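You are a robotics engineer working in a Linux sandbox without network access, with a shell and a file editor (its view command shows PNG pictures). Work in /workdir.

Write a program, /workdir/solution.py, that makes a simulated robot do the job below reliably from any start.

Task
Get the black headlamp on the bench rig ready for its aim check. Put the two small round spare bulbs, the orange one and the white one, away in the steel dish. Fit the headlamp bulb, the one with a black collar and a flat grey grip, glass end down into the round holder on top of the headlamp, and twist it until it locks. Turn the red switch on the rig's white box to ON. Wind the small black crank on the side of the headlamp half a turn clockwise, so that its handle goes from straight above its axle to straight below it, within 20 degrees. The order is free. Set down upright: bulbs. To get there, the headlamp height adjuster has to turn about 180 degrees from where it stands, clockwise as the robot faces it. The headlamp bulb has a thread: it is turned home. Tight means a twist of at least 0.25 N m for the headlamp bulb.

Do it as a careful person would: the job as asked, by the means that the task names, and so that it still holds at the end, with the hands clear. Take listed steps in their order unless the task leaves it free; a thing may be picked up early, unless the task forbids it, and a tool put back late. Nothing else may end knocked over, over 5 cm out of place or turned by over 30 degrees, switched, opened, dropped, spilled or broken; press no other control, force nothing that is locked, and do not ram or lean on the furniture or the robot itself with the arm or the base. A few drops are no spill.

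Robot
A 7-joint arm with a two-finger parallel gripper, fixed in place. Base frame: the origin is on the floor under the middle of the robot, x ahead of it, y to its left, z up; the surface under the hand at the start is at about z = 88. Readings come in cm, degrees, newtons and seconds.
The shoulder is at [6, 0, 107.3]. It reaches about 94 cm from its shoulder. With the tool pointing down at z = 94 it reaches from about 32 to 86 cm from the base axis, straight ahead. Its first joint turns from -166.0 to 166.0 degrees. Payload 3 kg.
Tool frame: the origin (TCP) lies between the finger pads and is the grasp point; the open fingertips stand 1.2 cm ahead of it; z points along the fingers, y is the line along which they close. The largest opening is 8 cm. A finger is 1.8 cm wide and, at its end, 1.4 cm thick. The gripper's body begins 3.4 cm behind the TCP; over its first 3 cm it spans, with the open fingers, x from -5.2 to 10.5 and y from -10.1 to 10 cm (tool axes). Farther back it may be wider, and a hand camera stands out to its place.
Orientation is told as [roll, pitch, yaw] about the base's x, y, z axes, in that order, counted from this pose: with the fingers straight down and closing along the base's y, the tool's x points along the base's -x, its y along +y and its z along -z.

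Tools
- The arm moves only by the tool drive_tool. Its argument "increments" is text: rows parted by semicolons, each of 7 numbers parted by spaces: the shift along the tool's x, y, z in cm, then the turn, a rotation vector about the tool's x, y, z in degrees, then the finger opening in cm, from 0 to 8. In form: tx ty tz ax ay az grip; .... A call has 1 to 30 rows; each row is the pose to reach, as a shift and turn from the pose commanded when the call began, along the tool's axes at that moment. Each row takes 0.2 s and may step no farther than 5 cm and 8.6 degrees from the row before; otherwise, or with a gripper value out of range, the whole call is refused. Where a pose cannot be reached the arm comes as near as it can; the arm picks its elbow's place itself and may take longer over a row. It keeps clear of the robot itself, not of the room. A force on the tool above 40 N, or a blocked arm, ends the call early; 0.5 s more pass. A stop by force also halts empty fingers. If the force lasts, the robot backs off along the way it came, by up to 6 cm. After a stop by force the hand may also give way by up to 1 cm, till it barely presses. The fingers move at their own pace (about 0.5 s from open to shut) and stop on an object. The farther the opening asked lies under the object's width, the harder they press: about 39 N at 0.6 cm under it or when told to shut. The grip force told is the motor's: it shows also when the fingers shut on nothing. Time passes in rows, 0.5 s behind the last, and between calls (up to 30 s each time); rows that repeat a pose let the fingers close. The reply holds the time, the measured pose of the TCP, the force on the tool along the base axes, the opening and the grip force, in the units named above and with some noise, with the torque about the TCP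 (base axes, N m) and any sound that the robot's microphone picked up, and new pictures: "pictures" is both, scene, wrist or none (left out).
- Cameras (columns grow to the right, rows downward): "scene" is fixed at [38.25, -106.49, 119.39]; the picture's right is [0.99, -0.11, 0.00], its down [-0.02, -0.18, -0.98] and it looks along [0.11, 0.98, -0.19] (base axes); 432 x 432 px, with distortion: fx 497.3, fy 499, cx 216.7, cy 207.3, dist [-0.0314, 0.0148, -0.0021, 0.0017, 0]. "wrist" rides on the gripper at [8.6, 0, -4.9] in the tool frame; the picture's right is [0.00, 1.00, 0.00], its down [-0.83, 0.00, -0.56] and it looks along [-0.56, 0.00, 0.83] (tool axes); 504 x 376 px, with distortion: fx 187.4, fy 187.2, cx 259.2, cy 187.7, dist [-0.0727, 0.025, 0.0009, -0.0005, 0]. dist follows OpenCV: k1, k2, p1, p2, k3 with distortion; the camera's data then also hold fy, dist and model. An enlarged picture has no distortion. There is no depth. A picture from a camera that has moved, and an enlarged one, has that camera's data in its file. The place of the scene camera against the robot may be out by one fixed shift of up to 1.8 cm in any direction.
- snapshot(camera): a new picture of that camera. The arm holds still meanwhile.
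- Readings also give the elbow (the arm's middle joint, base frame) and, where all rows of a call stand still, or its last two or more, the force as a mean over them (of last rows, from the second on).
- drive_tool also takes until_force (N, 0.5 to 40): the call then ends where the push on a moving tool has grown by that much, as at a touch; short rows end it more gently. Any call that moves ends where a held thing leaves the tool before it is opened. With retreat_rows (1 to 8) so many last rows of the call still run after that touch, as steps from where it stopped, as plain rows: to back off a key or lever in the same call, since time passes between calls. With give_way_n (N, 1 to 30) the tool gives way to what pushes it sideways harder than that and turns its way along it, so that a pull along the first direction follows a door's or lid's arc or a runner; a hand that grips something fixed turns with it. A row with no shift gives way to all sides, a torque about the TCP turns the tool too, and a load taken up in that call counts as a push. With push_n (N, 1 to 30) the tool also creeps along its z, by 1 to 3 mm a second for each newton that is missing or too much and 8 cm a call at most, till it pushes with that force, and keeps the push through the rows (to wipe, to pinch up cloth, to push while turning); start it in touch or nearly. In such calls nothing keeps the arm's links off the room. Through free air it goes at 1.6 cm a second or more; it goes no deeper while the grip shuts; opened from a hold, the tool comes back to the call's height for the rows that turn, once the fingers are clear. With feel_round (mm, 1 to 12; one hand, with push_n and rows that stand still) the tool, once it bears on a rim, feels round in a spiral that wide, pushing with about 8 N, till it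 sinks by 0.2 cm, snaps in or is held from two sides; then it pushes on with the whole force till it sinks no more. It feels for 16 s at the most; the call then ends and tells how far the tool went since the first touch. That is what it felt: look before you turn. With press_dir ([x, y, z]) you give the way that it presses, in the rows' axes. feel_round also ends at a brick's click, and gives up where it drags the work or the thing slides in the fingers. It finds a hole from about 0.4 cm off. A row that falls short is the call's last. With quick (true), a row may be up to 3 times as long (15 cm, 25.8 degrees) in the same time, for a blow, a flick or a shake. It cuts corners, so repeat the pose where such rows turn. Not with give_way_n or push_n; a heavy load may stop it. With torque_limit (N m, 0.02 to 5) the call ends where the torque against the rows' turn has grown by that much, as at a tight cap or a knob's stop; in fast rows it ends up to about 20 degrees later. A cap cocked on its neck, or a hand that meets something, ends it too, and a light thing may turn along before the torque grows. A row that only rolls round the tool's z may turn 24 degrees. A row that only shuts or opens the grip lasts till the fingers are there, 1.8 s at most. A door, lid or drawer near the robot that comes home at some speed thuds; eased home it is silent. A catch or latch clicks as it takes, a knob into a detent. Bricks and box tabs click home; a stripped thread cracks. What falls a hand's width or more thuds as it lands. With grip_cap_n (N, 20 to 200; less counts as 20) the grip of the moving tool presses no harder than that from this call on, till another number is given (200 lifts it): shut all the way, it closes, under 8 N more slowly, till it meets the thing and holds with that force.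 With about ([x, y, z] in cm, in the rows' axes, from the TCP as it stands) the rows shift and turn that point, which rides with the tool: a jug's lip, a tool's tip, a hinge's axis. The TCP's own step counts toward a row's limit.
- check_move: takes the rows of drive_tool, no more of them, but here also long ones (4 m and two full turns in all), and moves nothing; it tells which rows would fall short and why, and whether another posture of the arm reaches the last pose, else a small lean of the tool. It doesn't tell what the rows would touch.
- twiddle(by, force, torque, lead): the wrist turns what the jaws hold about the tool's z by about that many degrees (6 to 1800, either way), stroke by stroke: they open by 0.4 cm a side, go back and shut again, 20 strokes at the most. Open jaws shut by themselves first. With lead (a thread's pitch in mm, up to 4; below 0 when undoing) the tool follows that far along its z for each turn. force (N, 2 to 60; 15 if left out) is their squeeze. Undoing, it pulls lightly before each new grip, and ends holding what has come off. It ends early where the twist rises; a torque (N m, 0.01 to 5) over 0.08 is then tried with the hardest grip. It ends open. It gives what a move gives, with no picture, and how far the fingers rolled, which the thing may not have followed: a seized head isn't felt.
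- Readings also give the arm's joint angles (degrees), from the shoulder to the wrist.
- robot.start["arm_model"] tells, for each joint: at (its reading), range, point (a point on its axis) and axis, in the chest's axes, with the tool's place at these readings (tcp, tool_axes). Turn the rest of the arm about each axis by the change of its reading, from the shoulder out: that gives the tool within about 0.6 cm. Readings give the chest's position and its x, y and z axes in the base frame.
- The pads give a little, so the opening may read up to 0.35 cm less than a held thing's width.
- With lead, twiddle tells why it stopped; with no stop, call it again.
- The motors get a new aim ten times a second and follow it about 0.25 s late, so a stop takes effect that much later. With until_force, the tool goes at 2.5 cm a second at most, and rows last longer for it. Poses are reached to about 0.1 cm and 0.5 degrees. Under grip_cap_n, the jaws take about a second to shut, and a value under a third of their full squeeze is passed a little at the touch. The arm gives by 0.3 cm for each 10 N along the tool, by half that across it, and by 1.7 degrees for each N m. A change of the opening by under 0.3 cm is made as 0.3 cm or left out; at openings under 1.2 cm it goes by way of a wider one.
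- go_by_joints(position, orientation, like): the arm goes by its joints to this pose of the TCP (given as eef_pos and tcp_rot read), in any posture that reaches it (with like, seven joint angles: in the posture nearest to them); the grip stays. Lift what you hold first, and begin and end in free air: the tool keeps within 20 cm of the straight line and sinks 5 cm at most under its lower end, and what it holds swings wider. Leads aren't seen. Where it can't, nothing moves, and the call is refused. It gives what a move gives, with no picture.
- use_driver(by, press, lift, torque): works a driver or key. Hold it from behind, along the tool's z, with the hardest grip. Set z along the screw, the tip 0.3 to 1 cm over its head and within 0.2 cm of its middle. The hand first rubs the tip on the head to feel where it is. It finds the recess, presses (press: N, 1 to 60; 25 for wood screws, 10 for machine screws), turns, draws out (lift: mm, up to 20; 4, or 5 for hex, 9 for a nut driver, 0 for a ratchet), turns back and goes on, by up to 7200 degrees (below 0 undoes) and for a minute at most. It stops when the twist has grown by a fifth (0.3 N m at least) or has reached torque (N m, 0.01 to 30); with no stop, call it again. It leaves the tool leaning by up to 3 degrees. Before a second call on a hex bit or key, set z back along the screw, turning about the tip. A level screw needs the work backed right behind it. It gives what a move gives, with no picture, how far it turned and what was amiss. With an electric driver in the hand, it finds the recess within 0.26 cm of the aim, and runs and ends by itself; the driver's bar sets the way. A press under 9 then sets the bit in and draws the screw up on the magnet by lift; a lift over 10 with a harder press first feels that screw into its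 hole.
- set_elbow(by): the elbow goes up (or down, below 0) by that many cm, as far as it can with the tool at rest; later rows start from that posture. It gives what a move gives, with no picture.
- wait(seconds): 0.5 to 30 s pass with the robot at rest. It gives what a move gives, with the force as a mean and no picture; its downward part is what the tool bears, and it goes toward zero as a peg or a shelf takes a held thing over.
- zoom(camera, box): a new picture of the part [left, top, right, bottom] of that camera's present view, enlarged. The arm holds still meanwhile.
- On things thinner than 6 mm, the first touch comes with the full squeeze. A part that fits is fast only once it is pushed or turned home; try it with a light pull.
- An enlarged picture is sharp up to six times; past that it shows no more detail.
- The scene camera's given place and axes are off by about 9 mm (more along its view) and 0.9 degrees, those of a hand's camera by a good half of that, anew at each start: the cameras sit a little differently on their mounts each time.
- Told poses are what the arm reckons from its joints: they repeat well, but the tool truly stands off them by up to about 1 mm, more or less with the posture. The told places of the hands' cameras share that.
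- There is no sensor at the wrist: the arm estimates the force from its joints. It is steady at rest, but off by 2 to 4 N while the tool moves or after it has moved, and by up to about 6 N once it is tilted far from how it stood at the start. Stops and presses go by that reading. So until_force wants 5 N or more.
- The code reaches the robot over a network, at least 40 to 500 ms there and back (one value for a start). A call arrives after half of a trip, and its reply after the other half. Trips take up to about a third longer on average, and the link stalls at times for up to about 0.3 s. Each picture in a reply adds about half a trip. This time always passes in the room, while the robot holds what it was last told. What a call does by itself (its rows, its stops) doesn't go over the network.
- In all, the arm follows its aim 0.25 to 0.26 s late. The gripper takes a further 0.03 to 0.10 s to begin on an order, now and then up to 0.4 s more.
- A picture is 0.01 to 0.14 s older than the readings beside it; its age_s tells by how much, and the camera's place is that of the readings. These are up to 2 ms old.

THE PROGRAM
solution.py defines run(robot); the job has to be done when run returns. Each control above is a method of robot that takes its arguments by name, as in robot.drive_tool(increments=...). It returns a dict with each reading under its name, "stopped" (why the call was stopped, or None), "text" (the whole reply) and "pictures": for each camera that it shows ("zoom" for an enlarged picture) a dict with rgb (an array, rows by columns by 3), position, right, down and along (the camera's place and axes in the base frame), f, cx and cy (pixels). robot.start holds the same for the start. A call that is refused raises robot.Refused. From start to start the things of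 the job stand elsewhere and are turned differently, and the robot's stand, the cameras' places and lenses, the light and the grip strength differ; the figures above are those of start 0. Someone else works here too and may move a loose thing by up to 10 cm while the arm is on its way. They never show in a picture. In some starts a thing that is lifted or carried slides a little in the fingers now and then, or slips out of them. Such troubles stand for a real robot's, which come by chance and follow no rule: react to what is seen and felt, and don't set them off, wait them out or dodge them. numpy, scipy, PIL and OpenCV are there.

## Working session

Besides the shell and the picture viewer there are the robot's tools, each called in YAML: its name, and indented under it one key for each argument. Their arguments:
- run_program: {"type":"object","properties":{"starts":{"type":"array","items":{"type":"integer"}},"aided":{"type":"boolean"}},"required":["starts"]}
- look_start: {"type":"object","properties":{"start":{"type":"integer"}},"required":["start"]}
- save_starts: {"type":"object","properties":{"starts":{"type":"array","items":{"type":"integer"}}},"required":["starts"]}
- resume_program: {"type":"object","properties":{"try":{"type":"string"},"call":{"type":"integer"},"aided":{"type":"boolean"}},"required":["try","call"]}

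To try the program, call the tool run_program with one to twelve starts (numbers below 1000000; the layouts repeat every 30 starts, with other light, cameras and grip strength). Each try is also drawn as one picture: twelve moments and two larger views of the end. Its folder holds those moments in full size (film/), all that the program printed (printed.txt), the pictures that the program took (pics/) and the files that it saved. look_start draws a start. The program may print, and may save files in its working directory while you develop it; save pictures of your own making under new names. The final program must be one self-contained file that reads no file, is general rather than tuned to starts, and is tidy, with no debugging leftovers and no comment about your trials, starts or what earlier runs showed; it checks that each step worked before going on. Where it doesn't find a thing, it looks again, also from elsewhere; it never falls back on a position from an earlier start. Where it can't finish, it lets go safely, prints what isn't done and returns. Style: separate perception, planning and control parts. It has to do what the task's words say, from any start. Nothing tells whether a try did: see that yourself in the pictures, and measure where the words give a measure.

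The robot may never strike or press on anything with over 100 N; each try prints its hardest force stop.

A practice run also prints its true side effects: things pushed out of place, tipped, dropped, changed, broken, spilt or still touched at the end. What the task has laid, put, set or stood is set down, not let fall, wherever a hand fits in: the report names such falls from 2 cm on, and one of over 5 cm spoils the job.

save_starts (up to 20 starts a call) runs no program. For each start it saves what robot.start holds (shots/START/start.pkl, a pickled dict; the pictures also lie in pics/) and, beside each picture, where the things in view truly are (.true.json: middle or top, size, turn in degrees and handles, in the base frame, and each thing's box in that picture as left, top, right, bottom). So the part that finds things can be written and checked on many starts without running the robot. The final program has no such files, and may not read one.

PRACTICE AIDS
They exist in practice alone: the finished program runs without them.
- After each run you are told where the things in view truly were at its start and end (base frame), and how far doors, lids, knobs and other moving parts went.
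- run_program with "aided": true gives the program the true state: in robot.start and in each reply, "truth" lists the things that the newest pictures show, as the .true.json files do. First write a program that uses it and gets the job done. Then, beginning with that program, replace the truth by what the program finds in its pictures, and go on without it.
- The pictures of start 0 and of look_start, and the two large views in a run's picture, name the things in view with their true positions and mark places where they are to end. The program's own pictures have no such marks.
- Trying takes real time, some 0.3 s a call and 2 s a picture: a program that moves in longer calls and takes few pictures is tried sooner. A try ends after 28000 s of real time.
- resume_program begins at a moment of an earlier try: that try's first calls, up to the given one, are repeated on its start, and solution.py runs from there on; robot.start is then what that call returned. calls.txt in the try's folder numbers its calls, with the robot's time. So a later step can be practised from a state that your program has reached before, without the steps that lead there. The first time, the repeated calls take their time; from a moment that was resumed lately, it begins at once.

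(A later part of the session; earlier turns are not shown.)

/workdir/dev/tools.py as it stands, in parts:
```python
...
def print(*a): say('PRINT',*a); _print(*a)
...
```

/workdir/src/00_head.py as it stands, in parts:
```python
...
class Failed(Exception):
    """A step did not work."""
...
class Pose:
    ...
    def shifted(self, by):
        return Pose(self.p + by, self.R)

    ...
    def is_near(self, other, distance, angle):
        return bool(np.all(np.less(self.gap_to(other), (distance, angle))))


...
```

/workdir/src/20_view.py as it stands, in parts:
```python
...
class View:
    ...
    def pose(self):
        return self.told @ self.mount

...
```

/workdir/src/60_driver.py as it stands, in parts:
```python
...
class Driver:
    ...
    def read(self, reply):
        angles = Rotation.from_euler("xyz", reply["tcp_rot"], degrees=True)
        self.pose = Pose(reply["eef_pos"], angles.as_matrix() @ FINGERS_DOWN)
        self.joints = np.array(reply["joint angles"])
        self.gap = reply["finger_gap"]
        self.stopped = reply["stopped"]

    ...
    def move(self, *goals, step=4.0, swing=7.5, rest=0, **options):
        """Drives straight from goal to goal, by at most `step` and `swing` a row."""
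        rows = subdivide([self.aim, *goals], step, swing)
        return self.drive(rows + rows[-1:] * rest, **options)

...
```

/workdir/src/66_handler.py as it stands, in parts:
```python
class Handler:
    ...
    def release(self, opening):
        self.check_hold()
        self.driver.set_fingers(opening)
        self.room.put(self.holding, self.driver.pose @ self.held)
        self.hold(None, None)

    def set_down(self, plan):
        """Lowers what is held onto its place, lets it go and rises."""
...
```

```bash
cd /workdir && cat src/66_handler.py src/70_job.py; cat dev/tools.py dev/mk.sh dev/o.sh dev/b.sh
```

```text
class Handler:
    """Takes, carries and sets down loose things, and works levers."""

    def __init__(self, scout):
        self.scout, self.pilot, self.driver = scout, scout.pilot, scout.driver
        self.planner, self.room = scout.pilot.planner, scout.room
        self.holding, self.held = None, None

    def close_in(self, name, manoeuvres, purpose):
        """Goes to the stage of a manoeuvre at a thing, and fits it to what is seen from there."""
        for _ in range(5):
            if name not in self.room.things:
                self.scout.search(name)
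            believed = self.room.things[name]
            plan = self.pilot.begin(manoeuvres(believed), purpose)
            seen = self.scout.glance(name)
            if seen is not None and believed.is_near(seen, 0.7, 8):
                plan = plan.moved(in_room=seen @ believed.inv())
                if self.planner.sweep(plan)[1] > self.planner.LEAST_CLEARANCE - 0.1:
                    return plan
        raise Failed(f"the {name} is not where it seemed to be")

    def reach(self, plan):
        """Feels its way along a manoeuvre's first leg, with the fingers open."""
        leg = plan.legs[0]
        self.driver.set_fingers(leg.opening)
        if not self.driver.move(*leg.poses, step=0.5, until_force=8):
            self.planner.snags.append(plan.stage)
            self.back_out(plan)
            raise Failed("the hand met something on its way in")

    def back_out(self, plan):
        """Goes back toward the stage, no higher than it has to with a load."""
        driver = self.driver
        way = subdivide([plan.stage, *plan.legs[0].poses], 0.5, 4.0)[::-1] + [plan.stage]
        way = way[np.argmin([driver.aim.gap_to(pose)[0] for pose in way]):]
        if self.holding:
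            free = self.planner.hand_clearance(way, driver.gap, load=driver.load) > 1.5
            free &= lowest(placed(driver.load, way)) > self.room.floor()
            way = way[:np.append(free, True).argmax() + 1]
        driver.move(*way[2::2], way[-1], step=1.1)

    def take(self, name, plan, squeeze):
        driver = self.driver
        self.reach(plan)
        driver.set_fingers(0, grip_cap_n=squeeze)
        if abs(driver.gap - KINDS[name].grip_width) > 0.4:
            driver.set_fingers(plan.legs[0].opening)
            self.back_out(plan)
            raise Failed(f"the fingers missed the {name}")
        self.hold(name, driver.pose.inv() @ self.room.things[name])
        self.room.remove(name)
        self.back_out(plan)
        self.check_hold()

    def rake(self, name, plan):
        """Sets a fingertip down behind or on a thing, and draws the thing along with it."""
        driver, (hook, end) = self.driver, plan.legs[1].poses
        self.reach(plan)
        driver.move(hook.shifted(-0.1 * Z), step=0.2, until_force=6)
        driver.move(end.shifted((driver.pose.p[2] - 0.1 - end.p[2]) * Z), step=0.3, until_force=15)
        self.room.put(name, self.room.things[name].shifted((driver.pose.p - hook.p) * (X + Y)))
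        driver.move(driver.aim.shifted(4 * Z), step=1.0)

    def hold(self, name, held):
        self.holding, self.held = name, held
        self.driver.load = carried(name, held) if name else NO_LOAD

    def check_hold(self):
        """Fails if the fingers have lost what they held, and notes where that was."""
        name, driver = self.holding, self.driver
        if name and driver.gap < KINDS[name].grip_width / 2:
            self.room.last_places[name] = (driver.pose @ self.held).p
            self.hold(None, None)
            raise Failed(f"the {name} slipped out of the fingers")

    def release(self, opening):
        self.check_hold()
        self.driver.set_fingers(opening)
        self.room.put(self.holding, self.driver.pose @ self.held)
        self.hold(None, None)

    def set_down(self, plan):
        """Lowers what is held onto its place, lets it go and rises."""
        driver, (down, up) = self.driver, plan.legs
        driver.move(*down.poses, step=0.3, until_force=7)
        if not driver.pose.is_near(down.poses[-1], 1.6, 10):
            self.planner.snags.append(plan.stage)
            driver.move(plan.stage, step=1.0)
            raise Failed(f"the {self.holding} did not come down on its place")
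        self.release(up.opening)
        driver.move(*up.poses, step=1.0)

    def lay_aside(self):
        """Sets what is held down on the bench."""
        rests = bench_rests(self.room, self.holding, self.held)
        self.set_down(self.pilot.begin(rests, f"set the {self.holding} down"))

    def work(self, plan):
        """Takes a lever, follows its arc, lets it go and backs off; tells how far it turned."""
        driver, (approach, arc, _) = self.driver, plan.legs
        self.reach(plan)
        for squeeze in (GENTLE_GRIP, FULL_GRIP):
            driver.set_fingers(0, grip_cap_n=squeeze)
        start = driver.pose
        if abs(driver.gap - arc.opening) < 0.6:
            driver.move(*arc.poses, step=0.5, swing=5)
        turned = rotvec(driver.pose.R @ start.R.T) @ self.room.rig.R[:, 0]
        driver.set_fingers(approach.opening)
        driver.move(driver.aim @ Pose(-5.5 * Z), step=1.0)
        return turned


class Job:
    """The steps of the job. Each one checks its own work, and can be tried again."""

    ROUNDS, TRIES = 3, 3

    def __init__(self, scout):
        self.scout, self.handler, self.pilot = scout, Handler(scout), scout.pilot
        self.driver, self.planner, self.room = scout.driver, scout.pilot.planner, scout.room
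        self.steps = {
            "fit the headlamp bulb": self.fit_bulb,
            "put the orange bulb away": functools.partial(self.put_away, "orange bulb"),
            "put the white bulb away": functools.partial(self.put_away, "white bulb"),
            "turn the switch to ON": self.turn_switch,
            "wind the crank": self.wind_crank,
        }

    def carry_out(self):
        """Does the steps and comes back to those that fail; tells which are left undone."""
        undone = list(self.steps)
        for _ in range(self.ROUNDS):
            undone = [title for title in undone if not self.attempt(title)]
            if not undone:
                break
        undone += [f"put the {name} away" for name in SPARES
                   if f"put the {name} away" not in undone and not self.attempt(f"put the {name} away")]
        self.free_the_hand()
        with contextlib.suppress(Failed):
            self.scout.go(SURVEY[0])
        return undone

    def attempt(self, title):
        for _ in range(self.TRIES):
            try:
                self.steps[title]()
                return True
            except Failed as trouble:
                print(f"Trying to {title}: {trouble}.")
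                with contextlib.suppress(Failed):
                    self.handler.check_hold()
                if isinstance(trouble, Cramped):
                    self.free_the_hand()
        self.free_the_hand()
        return False

    def free_the_hand(self):
        for _ in range(self.TRIES):
            with contextlib.suppress(Failed):
                self.handler.check_hold()
                if self.handler.holding:
                    self.handler.lay_aside()

    # ---- The spare bulbs ----

    def put_away(self, name):
        handler, planner, room = self.handler, self.planner, self.room
        if "dish" not in room.things:
            self.scout.search("dish")
        if handler.holding != name:
            if self.lies_in_dish(name):
                return
            self.pick_spare(name)
        handler.set_down(handler.close_in("dish", lambda dish: spare_releases(planner, name, handler.held, dish),
                                          f"lay the {name} in the dish"))
        if not self.lies_in_dish(name):
            raise Failed(f"the {name} lies outside the dish")

    def lies_in_dish(self, name):
        """Looks the dish and the bulb up, unless the bulb is known to lie elsewhere."""
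        if self.room.is_put_away(name):
            self.scout.search("dish")
            self.scout.glance(name)
        if name not in self.room.things:
            self.scout.search(name)
        return self.room.is_put_away(name)

    def pick_spare(self, name):
        """Takes a spare bulb, after drawing it out of its corner if the hand has no room there."""
        handler, planner = self.handler, self.planner
        grasps = functools.partial(spare_grasps, planner, name, spare_flip_costs(planner, name))
        rakes = functools.partial(spare_rakes, planner, name)
        for _ in range(5):
            try:
                return handler.take(name, handler.close_in(name, grasps, f"take the {name}"), GENTLE_GRIP)
            except Cramped:
                handler.rake(name, handler.close_in(name, rakes, f"draw the {name} out"))
                self.scout.search(name)
        raise Failed(f"the {name} stays in its corner")

    # ---- The headlamp bulb ----

    def fit_bulb(self):
        name, handler = "headlamp bulb", self.handler
        if handler.holding != name:
            lean_costs = bulb_lean_costs(self.planner)
            plan = handler.close_in(name, lambda bulb: bulb_grasps(lean_costs, bulb), f"take the {name}")
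            handler.take(name, plan, FULL_GRIP)
            handler.hold(name, squared(handler.held))
        plan = self.line_up_bulb()
        self.seat_bulb(plan)
        seated = self.driver.aim
        if not self.twist_bulb(seated):
            self.draw_bulb(seated)
            raise Failed(f"the {name} did not lock")
        handler.release(plan.legs[-1].opening)
        self.driver.move(self.driver.aim.shifted(4 * Z), step=1.0)

    def line_up_bulb(self):
        """Brings the bulb over the holder, going by how it is seen to sit in the fingers."""
        name, handler = "headlamp bulb", self.handler
        for _ in range(4):
            believed = handler.held
            plan = self.pilot.begin(bulb_fittings(self.room.rig, believed), f"fit the {name}")
            seen = self.scout.bulb_in_hand(believed)
            if seen is None:
                break
            handler.hold(name, squared(seen))
            if handler.held.is_near(believed, 0.25, 2):
                return plan.moved(in_hand=handler.held @ believed.inv())
        handler.check_hold()
        handler.lay_aside()
        raise Failed(f"the {name} does not sit well in the fingers")

    def seat_bulb(self, plan):
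        """Lowers the bulb till its collar rests on the holder, and rocks it into the thread."""
        driver, seated = self.driver, plan.legs[0].poses[0]
        driver.settle(seated.shifted((HOLDER_TOP + 0.4 - SEAT_Z) * Z))
        driver.move(driver.aim.shifted((SEAT_Z - HOLDER_TOP - 1.2) * Z), step=0.15, until_force=7)
        self.handler.check_hold()
        if driver.pose.p[2] > seated.p[2] + 0.5:
            driver.move(plan.stage, step=1.0)
            raise Failed("the headlamp bulb did not go into its holder")
        rest = seated.shifted((driver.pose.p[2] - seated.p[2]) * Z)
        driver.drive([rest.shifted(turn(Z, angle) @ (0.18 * X)) for angle in range(0, 361, 45)] + [rest])

    def twist_bulb(self, seated):
        """Turns the bulb clockwise till it is so tight that it forces the jaws apart."""
        driver, snug = self.driver, self.driver.gap
        for angle in (*range(20, 81, 20), *np.arange(84, MOST_TWIST + 1, 2)):
            if not driver.move(seated.turned(Z, -angle, self.room.rig.p), swing=5, rest=1):
                break
            if driver.gap > snug + 0.08:
                return angle > 80
        return False

    def draw_bulb(self, seated):
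        """Turns the bulb back under a light pull till it comes out of the holder."""
        driver, pulled = self.driver, seated.shifted(0.4 * Z)
        for _ in range(4):
            driver.move(driver.aim.shifted((pulled.p[2] - driver.aim.p[2]) * Z), pulled,
                        step=0.3, swing=3, torque_limit=0.6)
            if driver.move(driver.aim.shifted(4 * Z), step=0.3, until_force=12):
                return
        self.handler.release(TAB_THICKNESS + 2.4)
        driver.move(driver.aim.shifted(4 * Z), step=1.0)

    # ---- The switch and the crank ----

    def turn_switch(self):
        angle = self.scout.switch_angle()
        if angle < SWITCH_ON - 12:
            self.handler.work(self.pilot.begin(switch_turns(self.room.rig, angle), "turn the switch"))
            if self.scout.switch_angle() < SWITCH_ON - 12:
                raise Failed("the switch does not point to ON")

    def wind_crank(self):
        room = self.room
        left = 180 - self.scout.crank_angle()
        strokes = int(np.ceil(abs(left) / 65)) if abs(left) > 8 else 0
        for _ in range(strokes):
            plan = self.pilot.begin(crank_strokes(room.rig, room.crank, left / strokes), "wind the crank")
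            turned = self.handler.work(plan)
            room.set_crank(room.crank + turned)
            if abs(turned - left / strokes) > 8:
                raise Failed("the crank did not follow the hand")
        if strokes and abs(180 - self.scout.crank_angle()) > 8:
            raise Failed("the crank's handle is not straight below its axle")


def run(robot):
    driver, arm = Driver(robot), Kinematics(robot.start)
    try:
        room = Room(find_bearings(driver), arm.shoulder)
        scout = Scout(Pilot(driver, Planner(arm, room)))
        scout.set_up()
    except Failed as trouble:
        print(f"Nothing is done: {trouble}.")
        return
    undone = Job(scout).carry_out()
    print("Not done: " + "; ".join(undone) + "." if undone else "The headlamp is ready for its aim check.")
import pickle,time,traceback
np.set_printoptions(precision=2,suppress=True,linewidth=220)
LOG=[]; TRUTH={}; G={}
OUT=open('out.txt','w')
TN={'orange bulb':'indicator bulb','white bulb':'brake light bulb','dish':'steel parts dish','headlamp bulb':'headlamp bulb'}
import builtins
def say(*a): builtins.print(*a,file=OUT,flush=True)
def true_pose(n,T=TRUTH):
    t=T[TN[n]]; c=np.array(t['centre']); c[2]=t['foot_top_z'][0]
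    if KINDS[n].rest_height: return upright(c+1.2*turn(Z,t['yaw'])@X+1.22*Z,t['yaw'])
    return upright(c,t['yaw'])
def rig_from_truth():
    h=TRUTH['headlamp bulb holder']; R=turn(Z,h['yaw']-90)
    return Pose(R@np.round(R.T@np.array([*h['centre'][:2],0])),R)
def who():
    f=sys._getframe(2); names=[]
    while f:
        n=f.f_code.co_name
        if f.f_code.co_filename==who.__code__.co_filename and n not in('f','run','drive','move','wrapped','note','<lambda>','<listcomp>','go_','call','carry_out','attempt'): names.append(n)
        f=f.f_back
    return '/'.join(names[::-1])
import sys
class Spy:
    def __init__(s,robot): s.r=robot; s.start=robot.start; s.Refused=robot.Refused; s.t=0; s.n=0; s.last=robot.start; s.note(robot.start,'start',{})
    def note(s,rep,name,kw):
        s.t=rep.get('time_s',s.t); w=who()
        if 'eef_pos' in rep: s.last=rep
        for x in rep.get('truth',[]) or []: TRUTH[x['name']]=x
        l=s.last; R=Rotation.from_euler('xyz',l['tcp_rot'],degrees=True).as_matrix()@FINGERS_DOWN
        for k,p in (rep.get('pictures') or {}).items(): LOG.append(dict(tag=w,n=s.n,cam=k,pic=p,truth=dict(TRUTH),t=s.t,tool=(np.array(l['eef_pos']),R),gap=l['finger_gap'],joints=l['joint angles'],rig='room' in G and (G['room'].rig.p,G['room'].rig.R),mount=G.get('driver') and (G['driver'].mount.p,G['driver'].mount.R),load=G.get('driver') and G['driver'].load))
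        if 'eef_pos' in rep:
            rig=G['room'].rig if 'room' in G else Pose(); P=rig.inv()@Pose(l['eef_pos'],R)
            extra=[x for x in rep['text'].split('\n') if not x.startswith(('time_s','eef','tcp','ft_','finger','joint','elbow','chest','mean'))]
            say(s.n,'%.0fs'%s.t,w,name[:2],P.p,'az%.0f l%.0f'%(wrap(heading(P.R[:,1])-90),np.degrees(np.arccos(min(1,-P.R[2,2])))),'F',(np.array(l.get('mean force',l['ft_force']))@rig.R).round(0),'T',np.array(l['ft_torque'])@rig.R,'g',l['finger_gap'],l['finger_force'],*extra)
    def __getattr__(s,name):
        def f(**kw):
            rep=getattr(s.r,name)(**kw); s.n+=1; s.note(rep,name,kw)
            if 'like' in kw:
                e=np.array(rep['joint angles'])-kw['like']; d=np.linalg.norm(np.array(rep['eef_pos'])-kw['position'])
                if max(abs(e[0]+e[2]),abs(e[4]+e[6]),*np.abs(e[1::2]))>3 or d>0.25: say('   JOINTS off',e.round(0),'at',np.round(kw['like']),'%.2f'%d)
            return rep
        return f
def hook(owner,name,after):
    old=getattr(owner,name) if owner else globals()[name]
    def wrapped(*a,**k):
        r=old(*a,**k); after(r,*a,**k); return r
    if owner: setattr(owner,name,wrapped)
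    else: globals()[name]=wrapped
hook(Driver,'__init__',lambda r,s,*a:G.update(driver=s))
hook(Room,'__init__',lambda r,s,*a:G.update(room=s))
def _note(r,s,n,P):
    rig=s.room.rig; e=''
    if P is not None and TN[n] in TRUTH:
        E=true_pose(n).inv()@P; e='err %s %.0f tilt %s'%(E.p,wrap(heading(E.R[:,0]),360 if n in SPARES else 180),TRUTH[TN[n]]['tilt'])
    say('   NOTE',n,P and rig.inv()(P.p),P and round(heading((rig.inv()@P).R[:,0])),e)
hook(Scout,'note',_note)
def _rig(r,s,rig):
    if 'headlamp bulb holder' in TRUTH: E=rig_from_truth().inv()@rig; say('   RIG err',E.p,'%.2f'%heading(E.R[:,0]))
    else: say('   RIG',rig.p,'%.2f'%heading(rig.R[:,0]))
hook(Room,'set_rig',_rig)
FITS=[]
hook(None,'fit',lambda r,*a,**k:FITS.append(round(float(r[1]),2)))
def _fits(tag):
    def f(r,*a,**k): say('   ',tag,a[0] if isinstance(a[0],str) else '',FITS,r if isinstance(r,(int,float)) else ''); FITS.clear()
    return f
for _n in ['recognise','measure_rig','axle_angle','held_bulb','calibrate_mount']: hook(None,_n,_fits(_n))
hook(Planner,'choose',lambda r,*a,**k: None if who().endswith('go/begin') else say('    plan',who().split('/')[-2:],r and 'c%.1f cl%.1f'%(r.cost,r.clearance)))
def _held(r,s,held):
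    e=''
    if r is not None and 'headlamp bulb' in TRUTH: e='true-seen %s tilt %s'%(true_pose('headlamp bulb').p-(s.driver.pose@squared(r)).p,TRUTH['headlamp bulb']['tilt'])
    say('   HELD',r and (held.inv()@r).p,r and rotvec((held.inv()@r).R),e)
hook(Scout,'bulb_in_hand',_held)
_print=builtins.print
def print(*a): say('PRINT',*a); _print(*a)
def now(n): return TRUTH.get(n,{}).get('now')
def dump():
    for l in LOG: l['pic']=dict(l['pic'],rgb=cv2.imencode('.png',l['pic']['rgb'])[1])
    pickle.dump(LOG,open('log.pkl','wb'))
_run=globals().get('run')
def run(robot):
    robot=Spy(robot)
    try: (globals().get('go_') or _run)(robot)
    except Exception: say(traceback.format_exc()); print('EXC',traceback.format_exc().split('\n')[-2])
    finally:
        dump()
        if TRUTH: _print('tilts',{n[0]:TRUTH[TN[n]]['tilt'] for n in KINDS if TN[n] in TRUTH})
#!/bin/bash
# build solution.py with the dev logger (+ extra files) and smoke-test it
cd /workdir; cat src/*.py dev/tools.py "$@" > solution.py
cd /tmp && python3 - <<'PY'
import pickle,runpy,ast,builtins
src=open('/workdir/solution.py').read(); g=runpy.run_path('/workdir/solution.py')
tree=ast.parse(src); known=set(g)|set(dir(builtins))
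for n in ast.walk(tree):
    if isinstance(n,ast.Name) and isinstance(n.ctx,ast.Store): known.add(n.id)
    if isinstance(n,ast.arg): known.add(n.arg)
    if isinstance(n,(ast.FunctionDef,)): known.add(n.name)
    if isinstance(n,ast.ExceptHandler): known.add(n.name)
print('unknown names:',{n.id for n in ast.walk(tree) if isinstance(n,ast.Name)}-known)
class R:
    Refused=KeyError; start=pickle.load(open('/workdir/shots/0/start.pkl','rb'))
    def __getattr__(s,n): raise KeyError('smoke')
g['run'](R())
PY
#!/bin/bash
# usage: o.sh run from_n to_n
awk -v a=${2:-0} -v b=${3:-9999} '/^[0-9]+ /{n=$1} n>=a && n<=b' /workdir/runs/$1/out.txt | grep -v 'begin/swing go.*g [0-9. ]*$' | grep -v '_costs' | cut -c1-230 | sed 's/  */ /g; s/close_in\/begin\///'
#!/bin/bash
# brief log: b.sh run from to
/workdir/dev/o.sh $1 $2 $3 | grep -vE 'swing go|JOINTS' | sed 's/put_away\///; s/pick_spare\///; s/fit_bulb\///; s/\([0-9]\)\.\([] ]\)/\1\2/g' | cut -c1-${4:-150}
```

```bash
cd /workdir && sed -n 78,118p src/42_plan.py; ls runs | tail -8; ls runs/019_start42; dev/b.sh 019_start42 85 112 200
```

```text
    def posture(self, poses):
        """The best joints to begin these poses with, and their strain."""
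        best, least = None, np.inf
        plain = self.arm.plain_posture(poses[0])
        for rank, joints in enumerate([] if plain is None else self.arm.swivels(plain, poses[0])):
            if least <= 0.2 * rank:
                break
            strain = 0.2 * rank + self.arm_strain(joints, poses)
            if strain < least:
                best, least = joints, strain
        return best, least

    def choose(self, manoeuvres, patience=20):
        """The manoeuvre of least cost and strain; they have to come by rising cost."""
        best, least, rated = None, np.inf, []

        def settle(bound):
            nonlocal best, least, patience
            rated.sort(key=lambda entry: entry[0])
            while rated and rated[0][0] <= bound and rated[0][0] < least - 0.2 and patience > 0:
                cost, manoeuvre, poses = rated.pop(0)
                manoeuvre.joints, strain = self.posture(poses)
                patience -= 1 if best else 0.25
                if cost + strain < least:
                    best, least = manoeuvre, cost + strain

        for manoeuvre in manoeuvres:
            if manoeuvre.cost >= least - 0.2 or patience <= 0:
                break
            if any(manoeuvre.stage.is_near(stage, 0.5, 4) for stage in self.snags):
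                continue
            poses, manoeuvre.clearance = self.sweep(manoeuvre)
            rated.append((manoeuvre.cost + self.strain(manoeuvre.clearance), manoeuvre, poses))
            settle(manoeuvre.cost + 0.5)
        settle(1e3)
        return best and replace(best, cost=least)

    def detours(self, joints):
        """Postures near these joints: with the elbow swung, or the hand drawn back or raised."""
        pose, out = self.arm.chain(joints)[0], -self.room.rig.R[:, 0]
016_start0
017_start25
018_start25
018_start7
019_start31
019_start42
019_start5
019_start55
calls.txt
film
film.png
log.pkl
out.txt
pics
printed.txt
solution.py
85 160s set_down dr [-30.86 -29.89 94.63] az-15 l0 F [-2 0 -2] T [-0.02 -0.49 -0.01] g 3.45 0.0
 recognise dish [0.48] 
 NOTE dish [-32.5 -29.35 88 ] 45 err [-0.13 0.07 0 ] -27 tilt 0
 recognise orange bulb [0.56] 
 NOTE orange bulb [-30.75 -29.73 90.67] 166 err [ 0.07 -0.16 0.05] 1 tilt 0
 plan ['close_in', 'begin'] c1.2 cl2.4
 recognise white bulb [0.63] 
 NOTE white bulb [-39.8 36.05 89.22] 17 err [0.18 0.13 0 ] 1 tilt 0
94 175s take/reach/set_fingers dr [-39.88 36 97.53] az16 l0 F [-1 -1 -1] T [ 0.26 -0.35 -0.04] g 3.97 0.0
95 179s take/reach dr [-39.77 36.04 89.57] az17 l0 F [-1 1 2] T [-0.13 -0.32 -0.12] g 3.97 0.1
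96 181s take/set_fingers dr [-39.78 36.03 89.58] az17 l0 F [-1 1 2] T [-0.13 -0.33 -0.12] g 2.35 20.6
97 183s take/back_out dr [-39.81 36 94.57] az17 l0 F [-1 0 -1] T [-0.2 -0.17 -0.18] g 2.35 20.3
 plan ['close_in', 'begin'] c2.3 cl1.0
 recognise dish [0.51] 
 NOTE dish [-32.62 -29.29 88 ] 45 err [-0.16 -0.06 0 ] -27 tilt 0
103 196s set_down dr [-34.29 -28.87 91.24] az-15 l0 F [-2 0 5] T [ 0.09 -0.29 -0.19] g 2.38 20.8
104 198s set_down/release/set_fingers dr [-34.33 -28.84 91.06] az-15 l0 F [-2 0 2] T [-0.08 -0.41 -0.24] g 3.45 0.1
105 200s set_down dr [-34.31 -28.86 94.72] az-15 l0 F [-2 1 -0] T [-0.02 -0.53 -0.17] g 3.45 0.0
 recognise dish [0.49] 
 NOTE dish [-32.51 -29.33 88 ] 45 err [-0.15 0.05 0 ] -27 tilt 0
 recognise white bulb [0.57] 
 NOTE white bulb [-34.44 -29.25 90.7 ] -17 err [0.14 0.19 0.58] -3 tilt 30
 axle_angle [0.76, 0.76, 0.76, 0.1] -40.873124781069265
 plan ['turn_switch', 'begin'] c2.8 cl1.4
```

```bash
cd /workdir && cat dev/data.py dev/lib.py; cat > /tmp/a.py <<'E'
import pickle,cv2,numpy as np
L=pickle.load(open('runs/019_start42/log.pkl','rb'))
ims=[]
for l in L:
    if 90<=l['n']<=110:
        t=l['truth'].get('brake light bulb'); print(l['n'],l['tag'],l['cam'],{k:t[k] for k in t if k not in('name','box')})
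        ims.append(cv2.resize(cv2.imdecode(l['pic']['rgb'],1),(504,376)))
while len(ims)%3: ims.append(ims[0]*0)
cv2.imwrite('/tmp/a.png',np.vstack([np.hstack(ims[i:i+3]) for i in range(0,len(ims),3)])[...,::-1])
E
python3 /tmp/a.py; cat runs/019_start42/printed.txt; sed -n 100,108p runs/019_start42/calls.txt | cut -c1-300
```

```text
exec(open('/workdir/dev/lib.py').read())
import os
TN={'orange bulb':'indicator bulb','white bulb':'brake light bulb','dish':'steel parts dish','headlamp bulb':'headlamp bulb'}
def true_pose(n,T):
    t=T[TN[n]]; c=np.array(t['centre']); c[2]=t['foot_top_z'][0]
    if KINDS[n].rest_height: return upright(c+1.2*turn(Z,t['yaw'])@X+1.22*Z,t['yaw'])
    return upright(c,t['yaw'])
def perr(n,P,T):
    Q=true_pose(n,T); e=Q.inv()@P; return e.p,wrap(heading(e.R[:,0]),360 if KINDS[n].rest_height else 180) if n!='dish' else 0
class Data:
        path=path if path.startswith('/') else '/workdir/runs/'+path
        s.i=int(path.split('start')[-1]); s.L=pickle.load(open(path+'/log.pkl','rb')); s.rig=true_rig(s.i)
        m=s.L[-1]['mount']; s.mount=Pose(*m); s.room=Room(s.rig,np.array([6,0,107.3]))
    def view(s,l,with_load=True):
        pic=dict(l['pic'],rgb=cv2.imdecode(l['pic']['rgb'],1)); t=Pose(*l['tool'])
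        sp=np.vstack([sight_spheres(l['gap']),l['load'] if with_load and l['load'] is not None else NO_LOAD])
        v=View(pic,s.mount,placed(sp,[t])[0]); v.truth=l['truth']; v.tool=t; v.t=l['t']; v.n=l['n']; v.tag=l['tag']; v.gap=l['gap']; return v
    def views(s,tag,cam=None,with_load=True):
        return [s.view(l,with_load) for l in s.L if tag in l['tag'] and l['cam']!='scene' and (cam is None or l['cam']==cam)]
    def at(s,n,with_load=True): return s.view([l for l in s.L if l['n']==n and l['cam']!='scene'][0],with_load)
def draw(v,parts,pose,s=1,g=0.75):
    im=cv2.resize(np.clip(255*(v.rgb/255.)**g,0,255).astype(np.uint8),None,fx=s,fy=s,interpolation=cv2.INTER_AREA if s<1 else cv2.INTER_LINEAR)
    for P,_ in (outline(parts,pose.inv()(v.pose.p)) if pose is not None else []):
        if len(P):
            for uv,ok in zip((v.project(pose(P))+.5)*s-.5,v.shows(pose(P))): cv2.circle(im,tuple(np.round(uv*16).astype(int).tolist()),16,(0,255,0) if ok else (255,0,0),-1,cv2.LINE_AA,4)
    return im
import glob,pickle,json,sys,time
for f in sorted(glob.glob('/workdir/src/*.py')): exec(compile(open(f).read(),f,'exec'))
np.set_printoptions(precision=2,suppress=True,linewidth=170)
def true_things(i):
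    T={}
    for c in ['scene','wrist']:
        for t in json.load(open(f'/workdir/shots/{i%30}/pics/000_{c}.true.json'))['things']: T[t['name']]=t
    return T
def true_rig(i):
    h=true_things(i)['headlamp bulb holder']; yaw=h['yaw']-90; R=turn(Z,yaw)
    b=R.T@np.array([*h['centre'][:2],0]); b=np.array([np.round(b[0]),np.round(b[1]),0])
    return Pose(R@b,R)
def start(i): return pickle.load(open(f'/workdir/shots/{i}/start.pkl','rb'))
def save(path,rgb,s=1):
    im=rgb[...,::-1] if rgb.ndim==3 else rgb
    cv2.imwrite(path,cv2.resize(np.ascontiguousarray(im),None,fx=s,fy=s,interpolation=cv2.INTER_CUBIC))
def grid_img(ims,cols):
    h=max(i.shape[0] for i in ims); w=max(i.shape[1] for i in ims); rows=(len(ims)+cols-1)//cols
    M=np.zeros((rows*h,cols*w,3),np.uint8)
    for k,i in enumerate(ims): M[(k//cols)*h:(k//cols)*h+i.shape[0],(k%cols)*w:(k%cols)*w+i.shape[1]]=i
    return M
93 put_away/pick_spare/close_in/glance/close_look/enlarge zoom {'centre': [43.8, -14.3, 89.2], 'size': [4.8, 2.4, 2.5], 'yaw': -30.0, 'tilt': 0, 'foot_top_z': [88.0, 90.5]}
102 put_away/close_in/glance/close_look/enlarge zoom {'centre': [2.2, -63.4, 94.2], 'size': [4.8, 2.4, 2.5], 'yaw': -61.0, 'tilt': 5, 'foot_top_z': [92.7, 95.6]}
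107 put_away/lies_in_dish/search/glance/close_look/enlarge zoom {'centre': [1.6, -63.6, 90.6], 'size': [4.8, 2.4, 2.5], 'yaw': -59.0, 'tilt': 30, 'foot_top_z': [88.9, 92.3]}
108 put_away/lies_in_dish/glance/close_look/enlarge zoom {'centre': [1.6, -63.6, 90.6], 'size': [4.8, 2.4, 2.5], 'yaw': -59.0, 'tilt': 30, 'foot_top_z': [88.9, 92.3]}
110 turn_switch/switch_angle/read_angle/close_up/enlarge zoom {'centre': [1.6, -63.6, 90.6], 'size': [4.8, 2.4, 2.5], 'yaw': -59.0, 'tilt': 30, 'foot_top_z': [88.9, 92.3]}
The headlamp is ready for its aim check.
tilts {'o': 0, 'w': 30, 'd': 0, 'h': 0}
100 189.8 s go_by_joints
101 192.2 s go_by_joints
102 192.7 s zoom
103 196.5 s drive_tool
104 198.1 s drive_tool
105 199.8 s drive_tool
106 202.1 s go_by_joints
107 202.5 s zoom
108 203.2 s zoom
```

View /tmp/a.png

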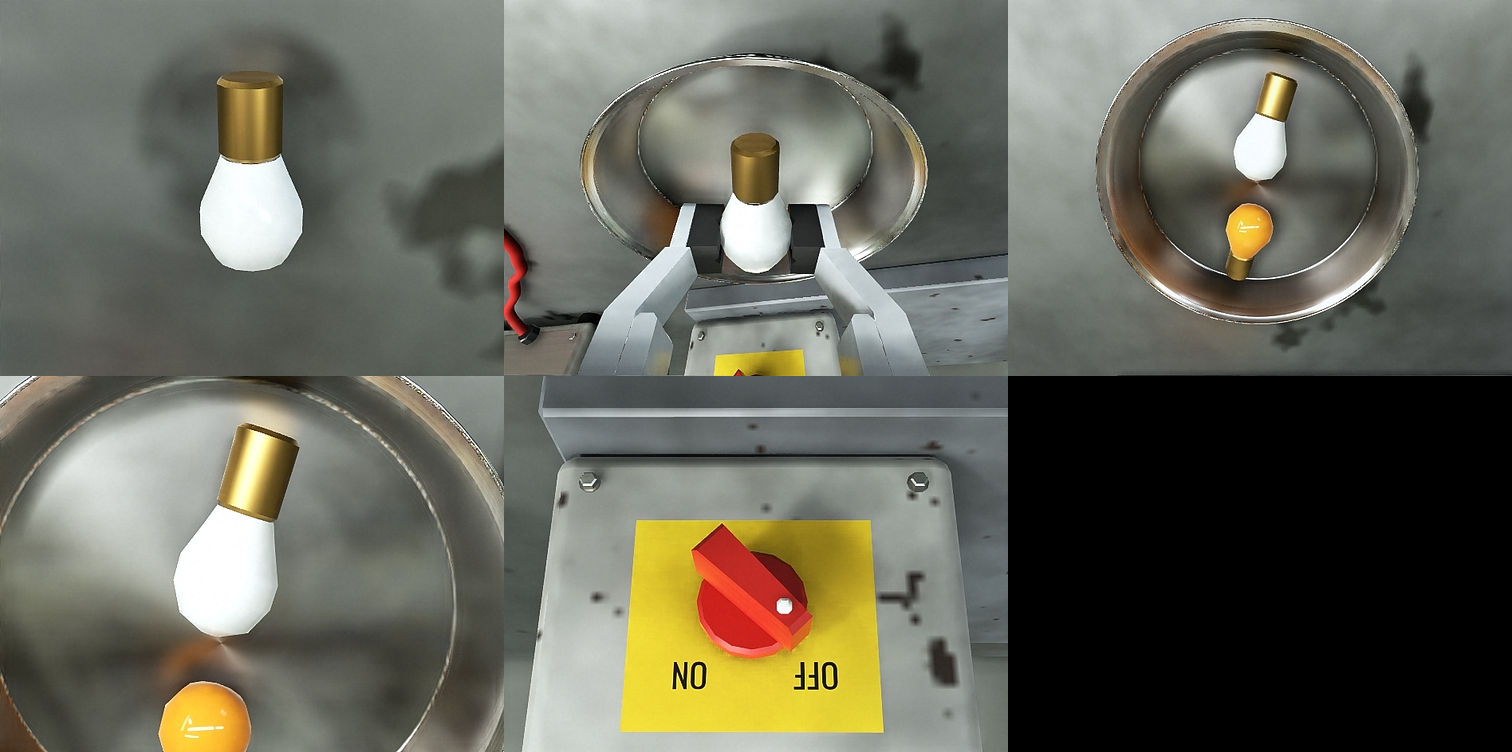

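```bash
cd /workdir && python3 - <<'E'
import re
p='src/66_handler.py'; s=open(p).read()
old=s[s.index('    def set_down(self, plan):'):s.index('    def lay_aside')]
new='''    def set_down(self, plan):
        """Presses what is held lightly onto its place, eases off, lets it go and rises."""
        driver, (down, up) = self.driver, plan.legs
        place = down.poses[-1]
        driver.move(place.shifted(-0.3 * Z), step=0.25, rest=1, until_force=11)
        if not driver.pose.is_near(place, 1.6, 10):
            self.planner.snags.append(plan.stage)
            driver.move(plan.stage, step=1.0)
            raise Failed(f"the {self.holding} did not come down on its place")
        driver.move(driver.pose.shifted(0.03 * Z), rest=1)
        self.release(up.opening)
        driver.move(*up.poses, step=1.0)

'''
s=s.replace(old,new); open(p,'w').write(s)
E
dev/mk.sh
```

```text
unknown names: set()
Nothing is done: drive_tool was refused ('smoke').
```

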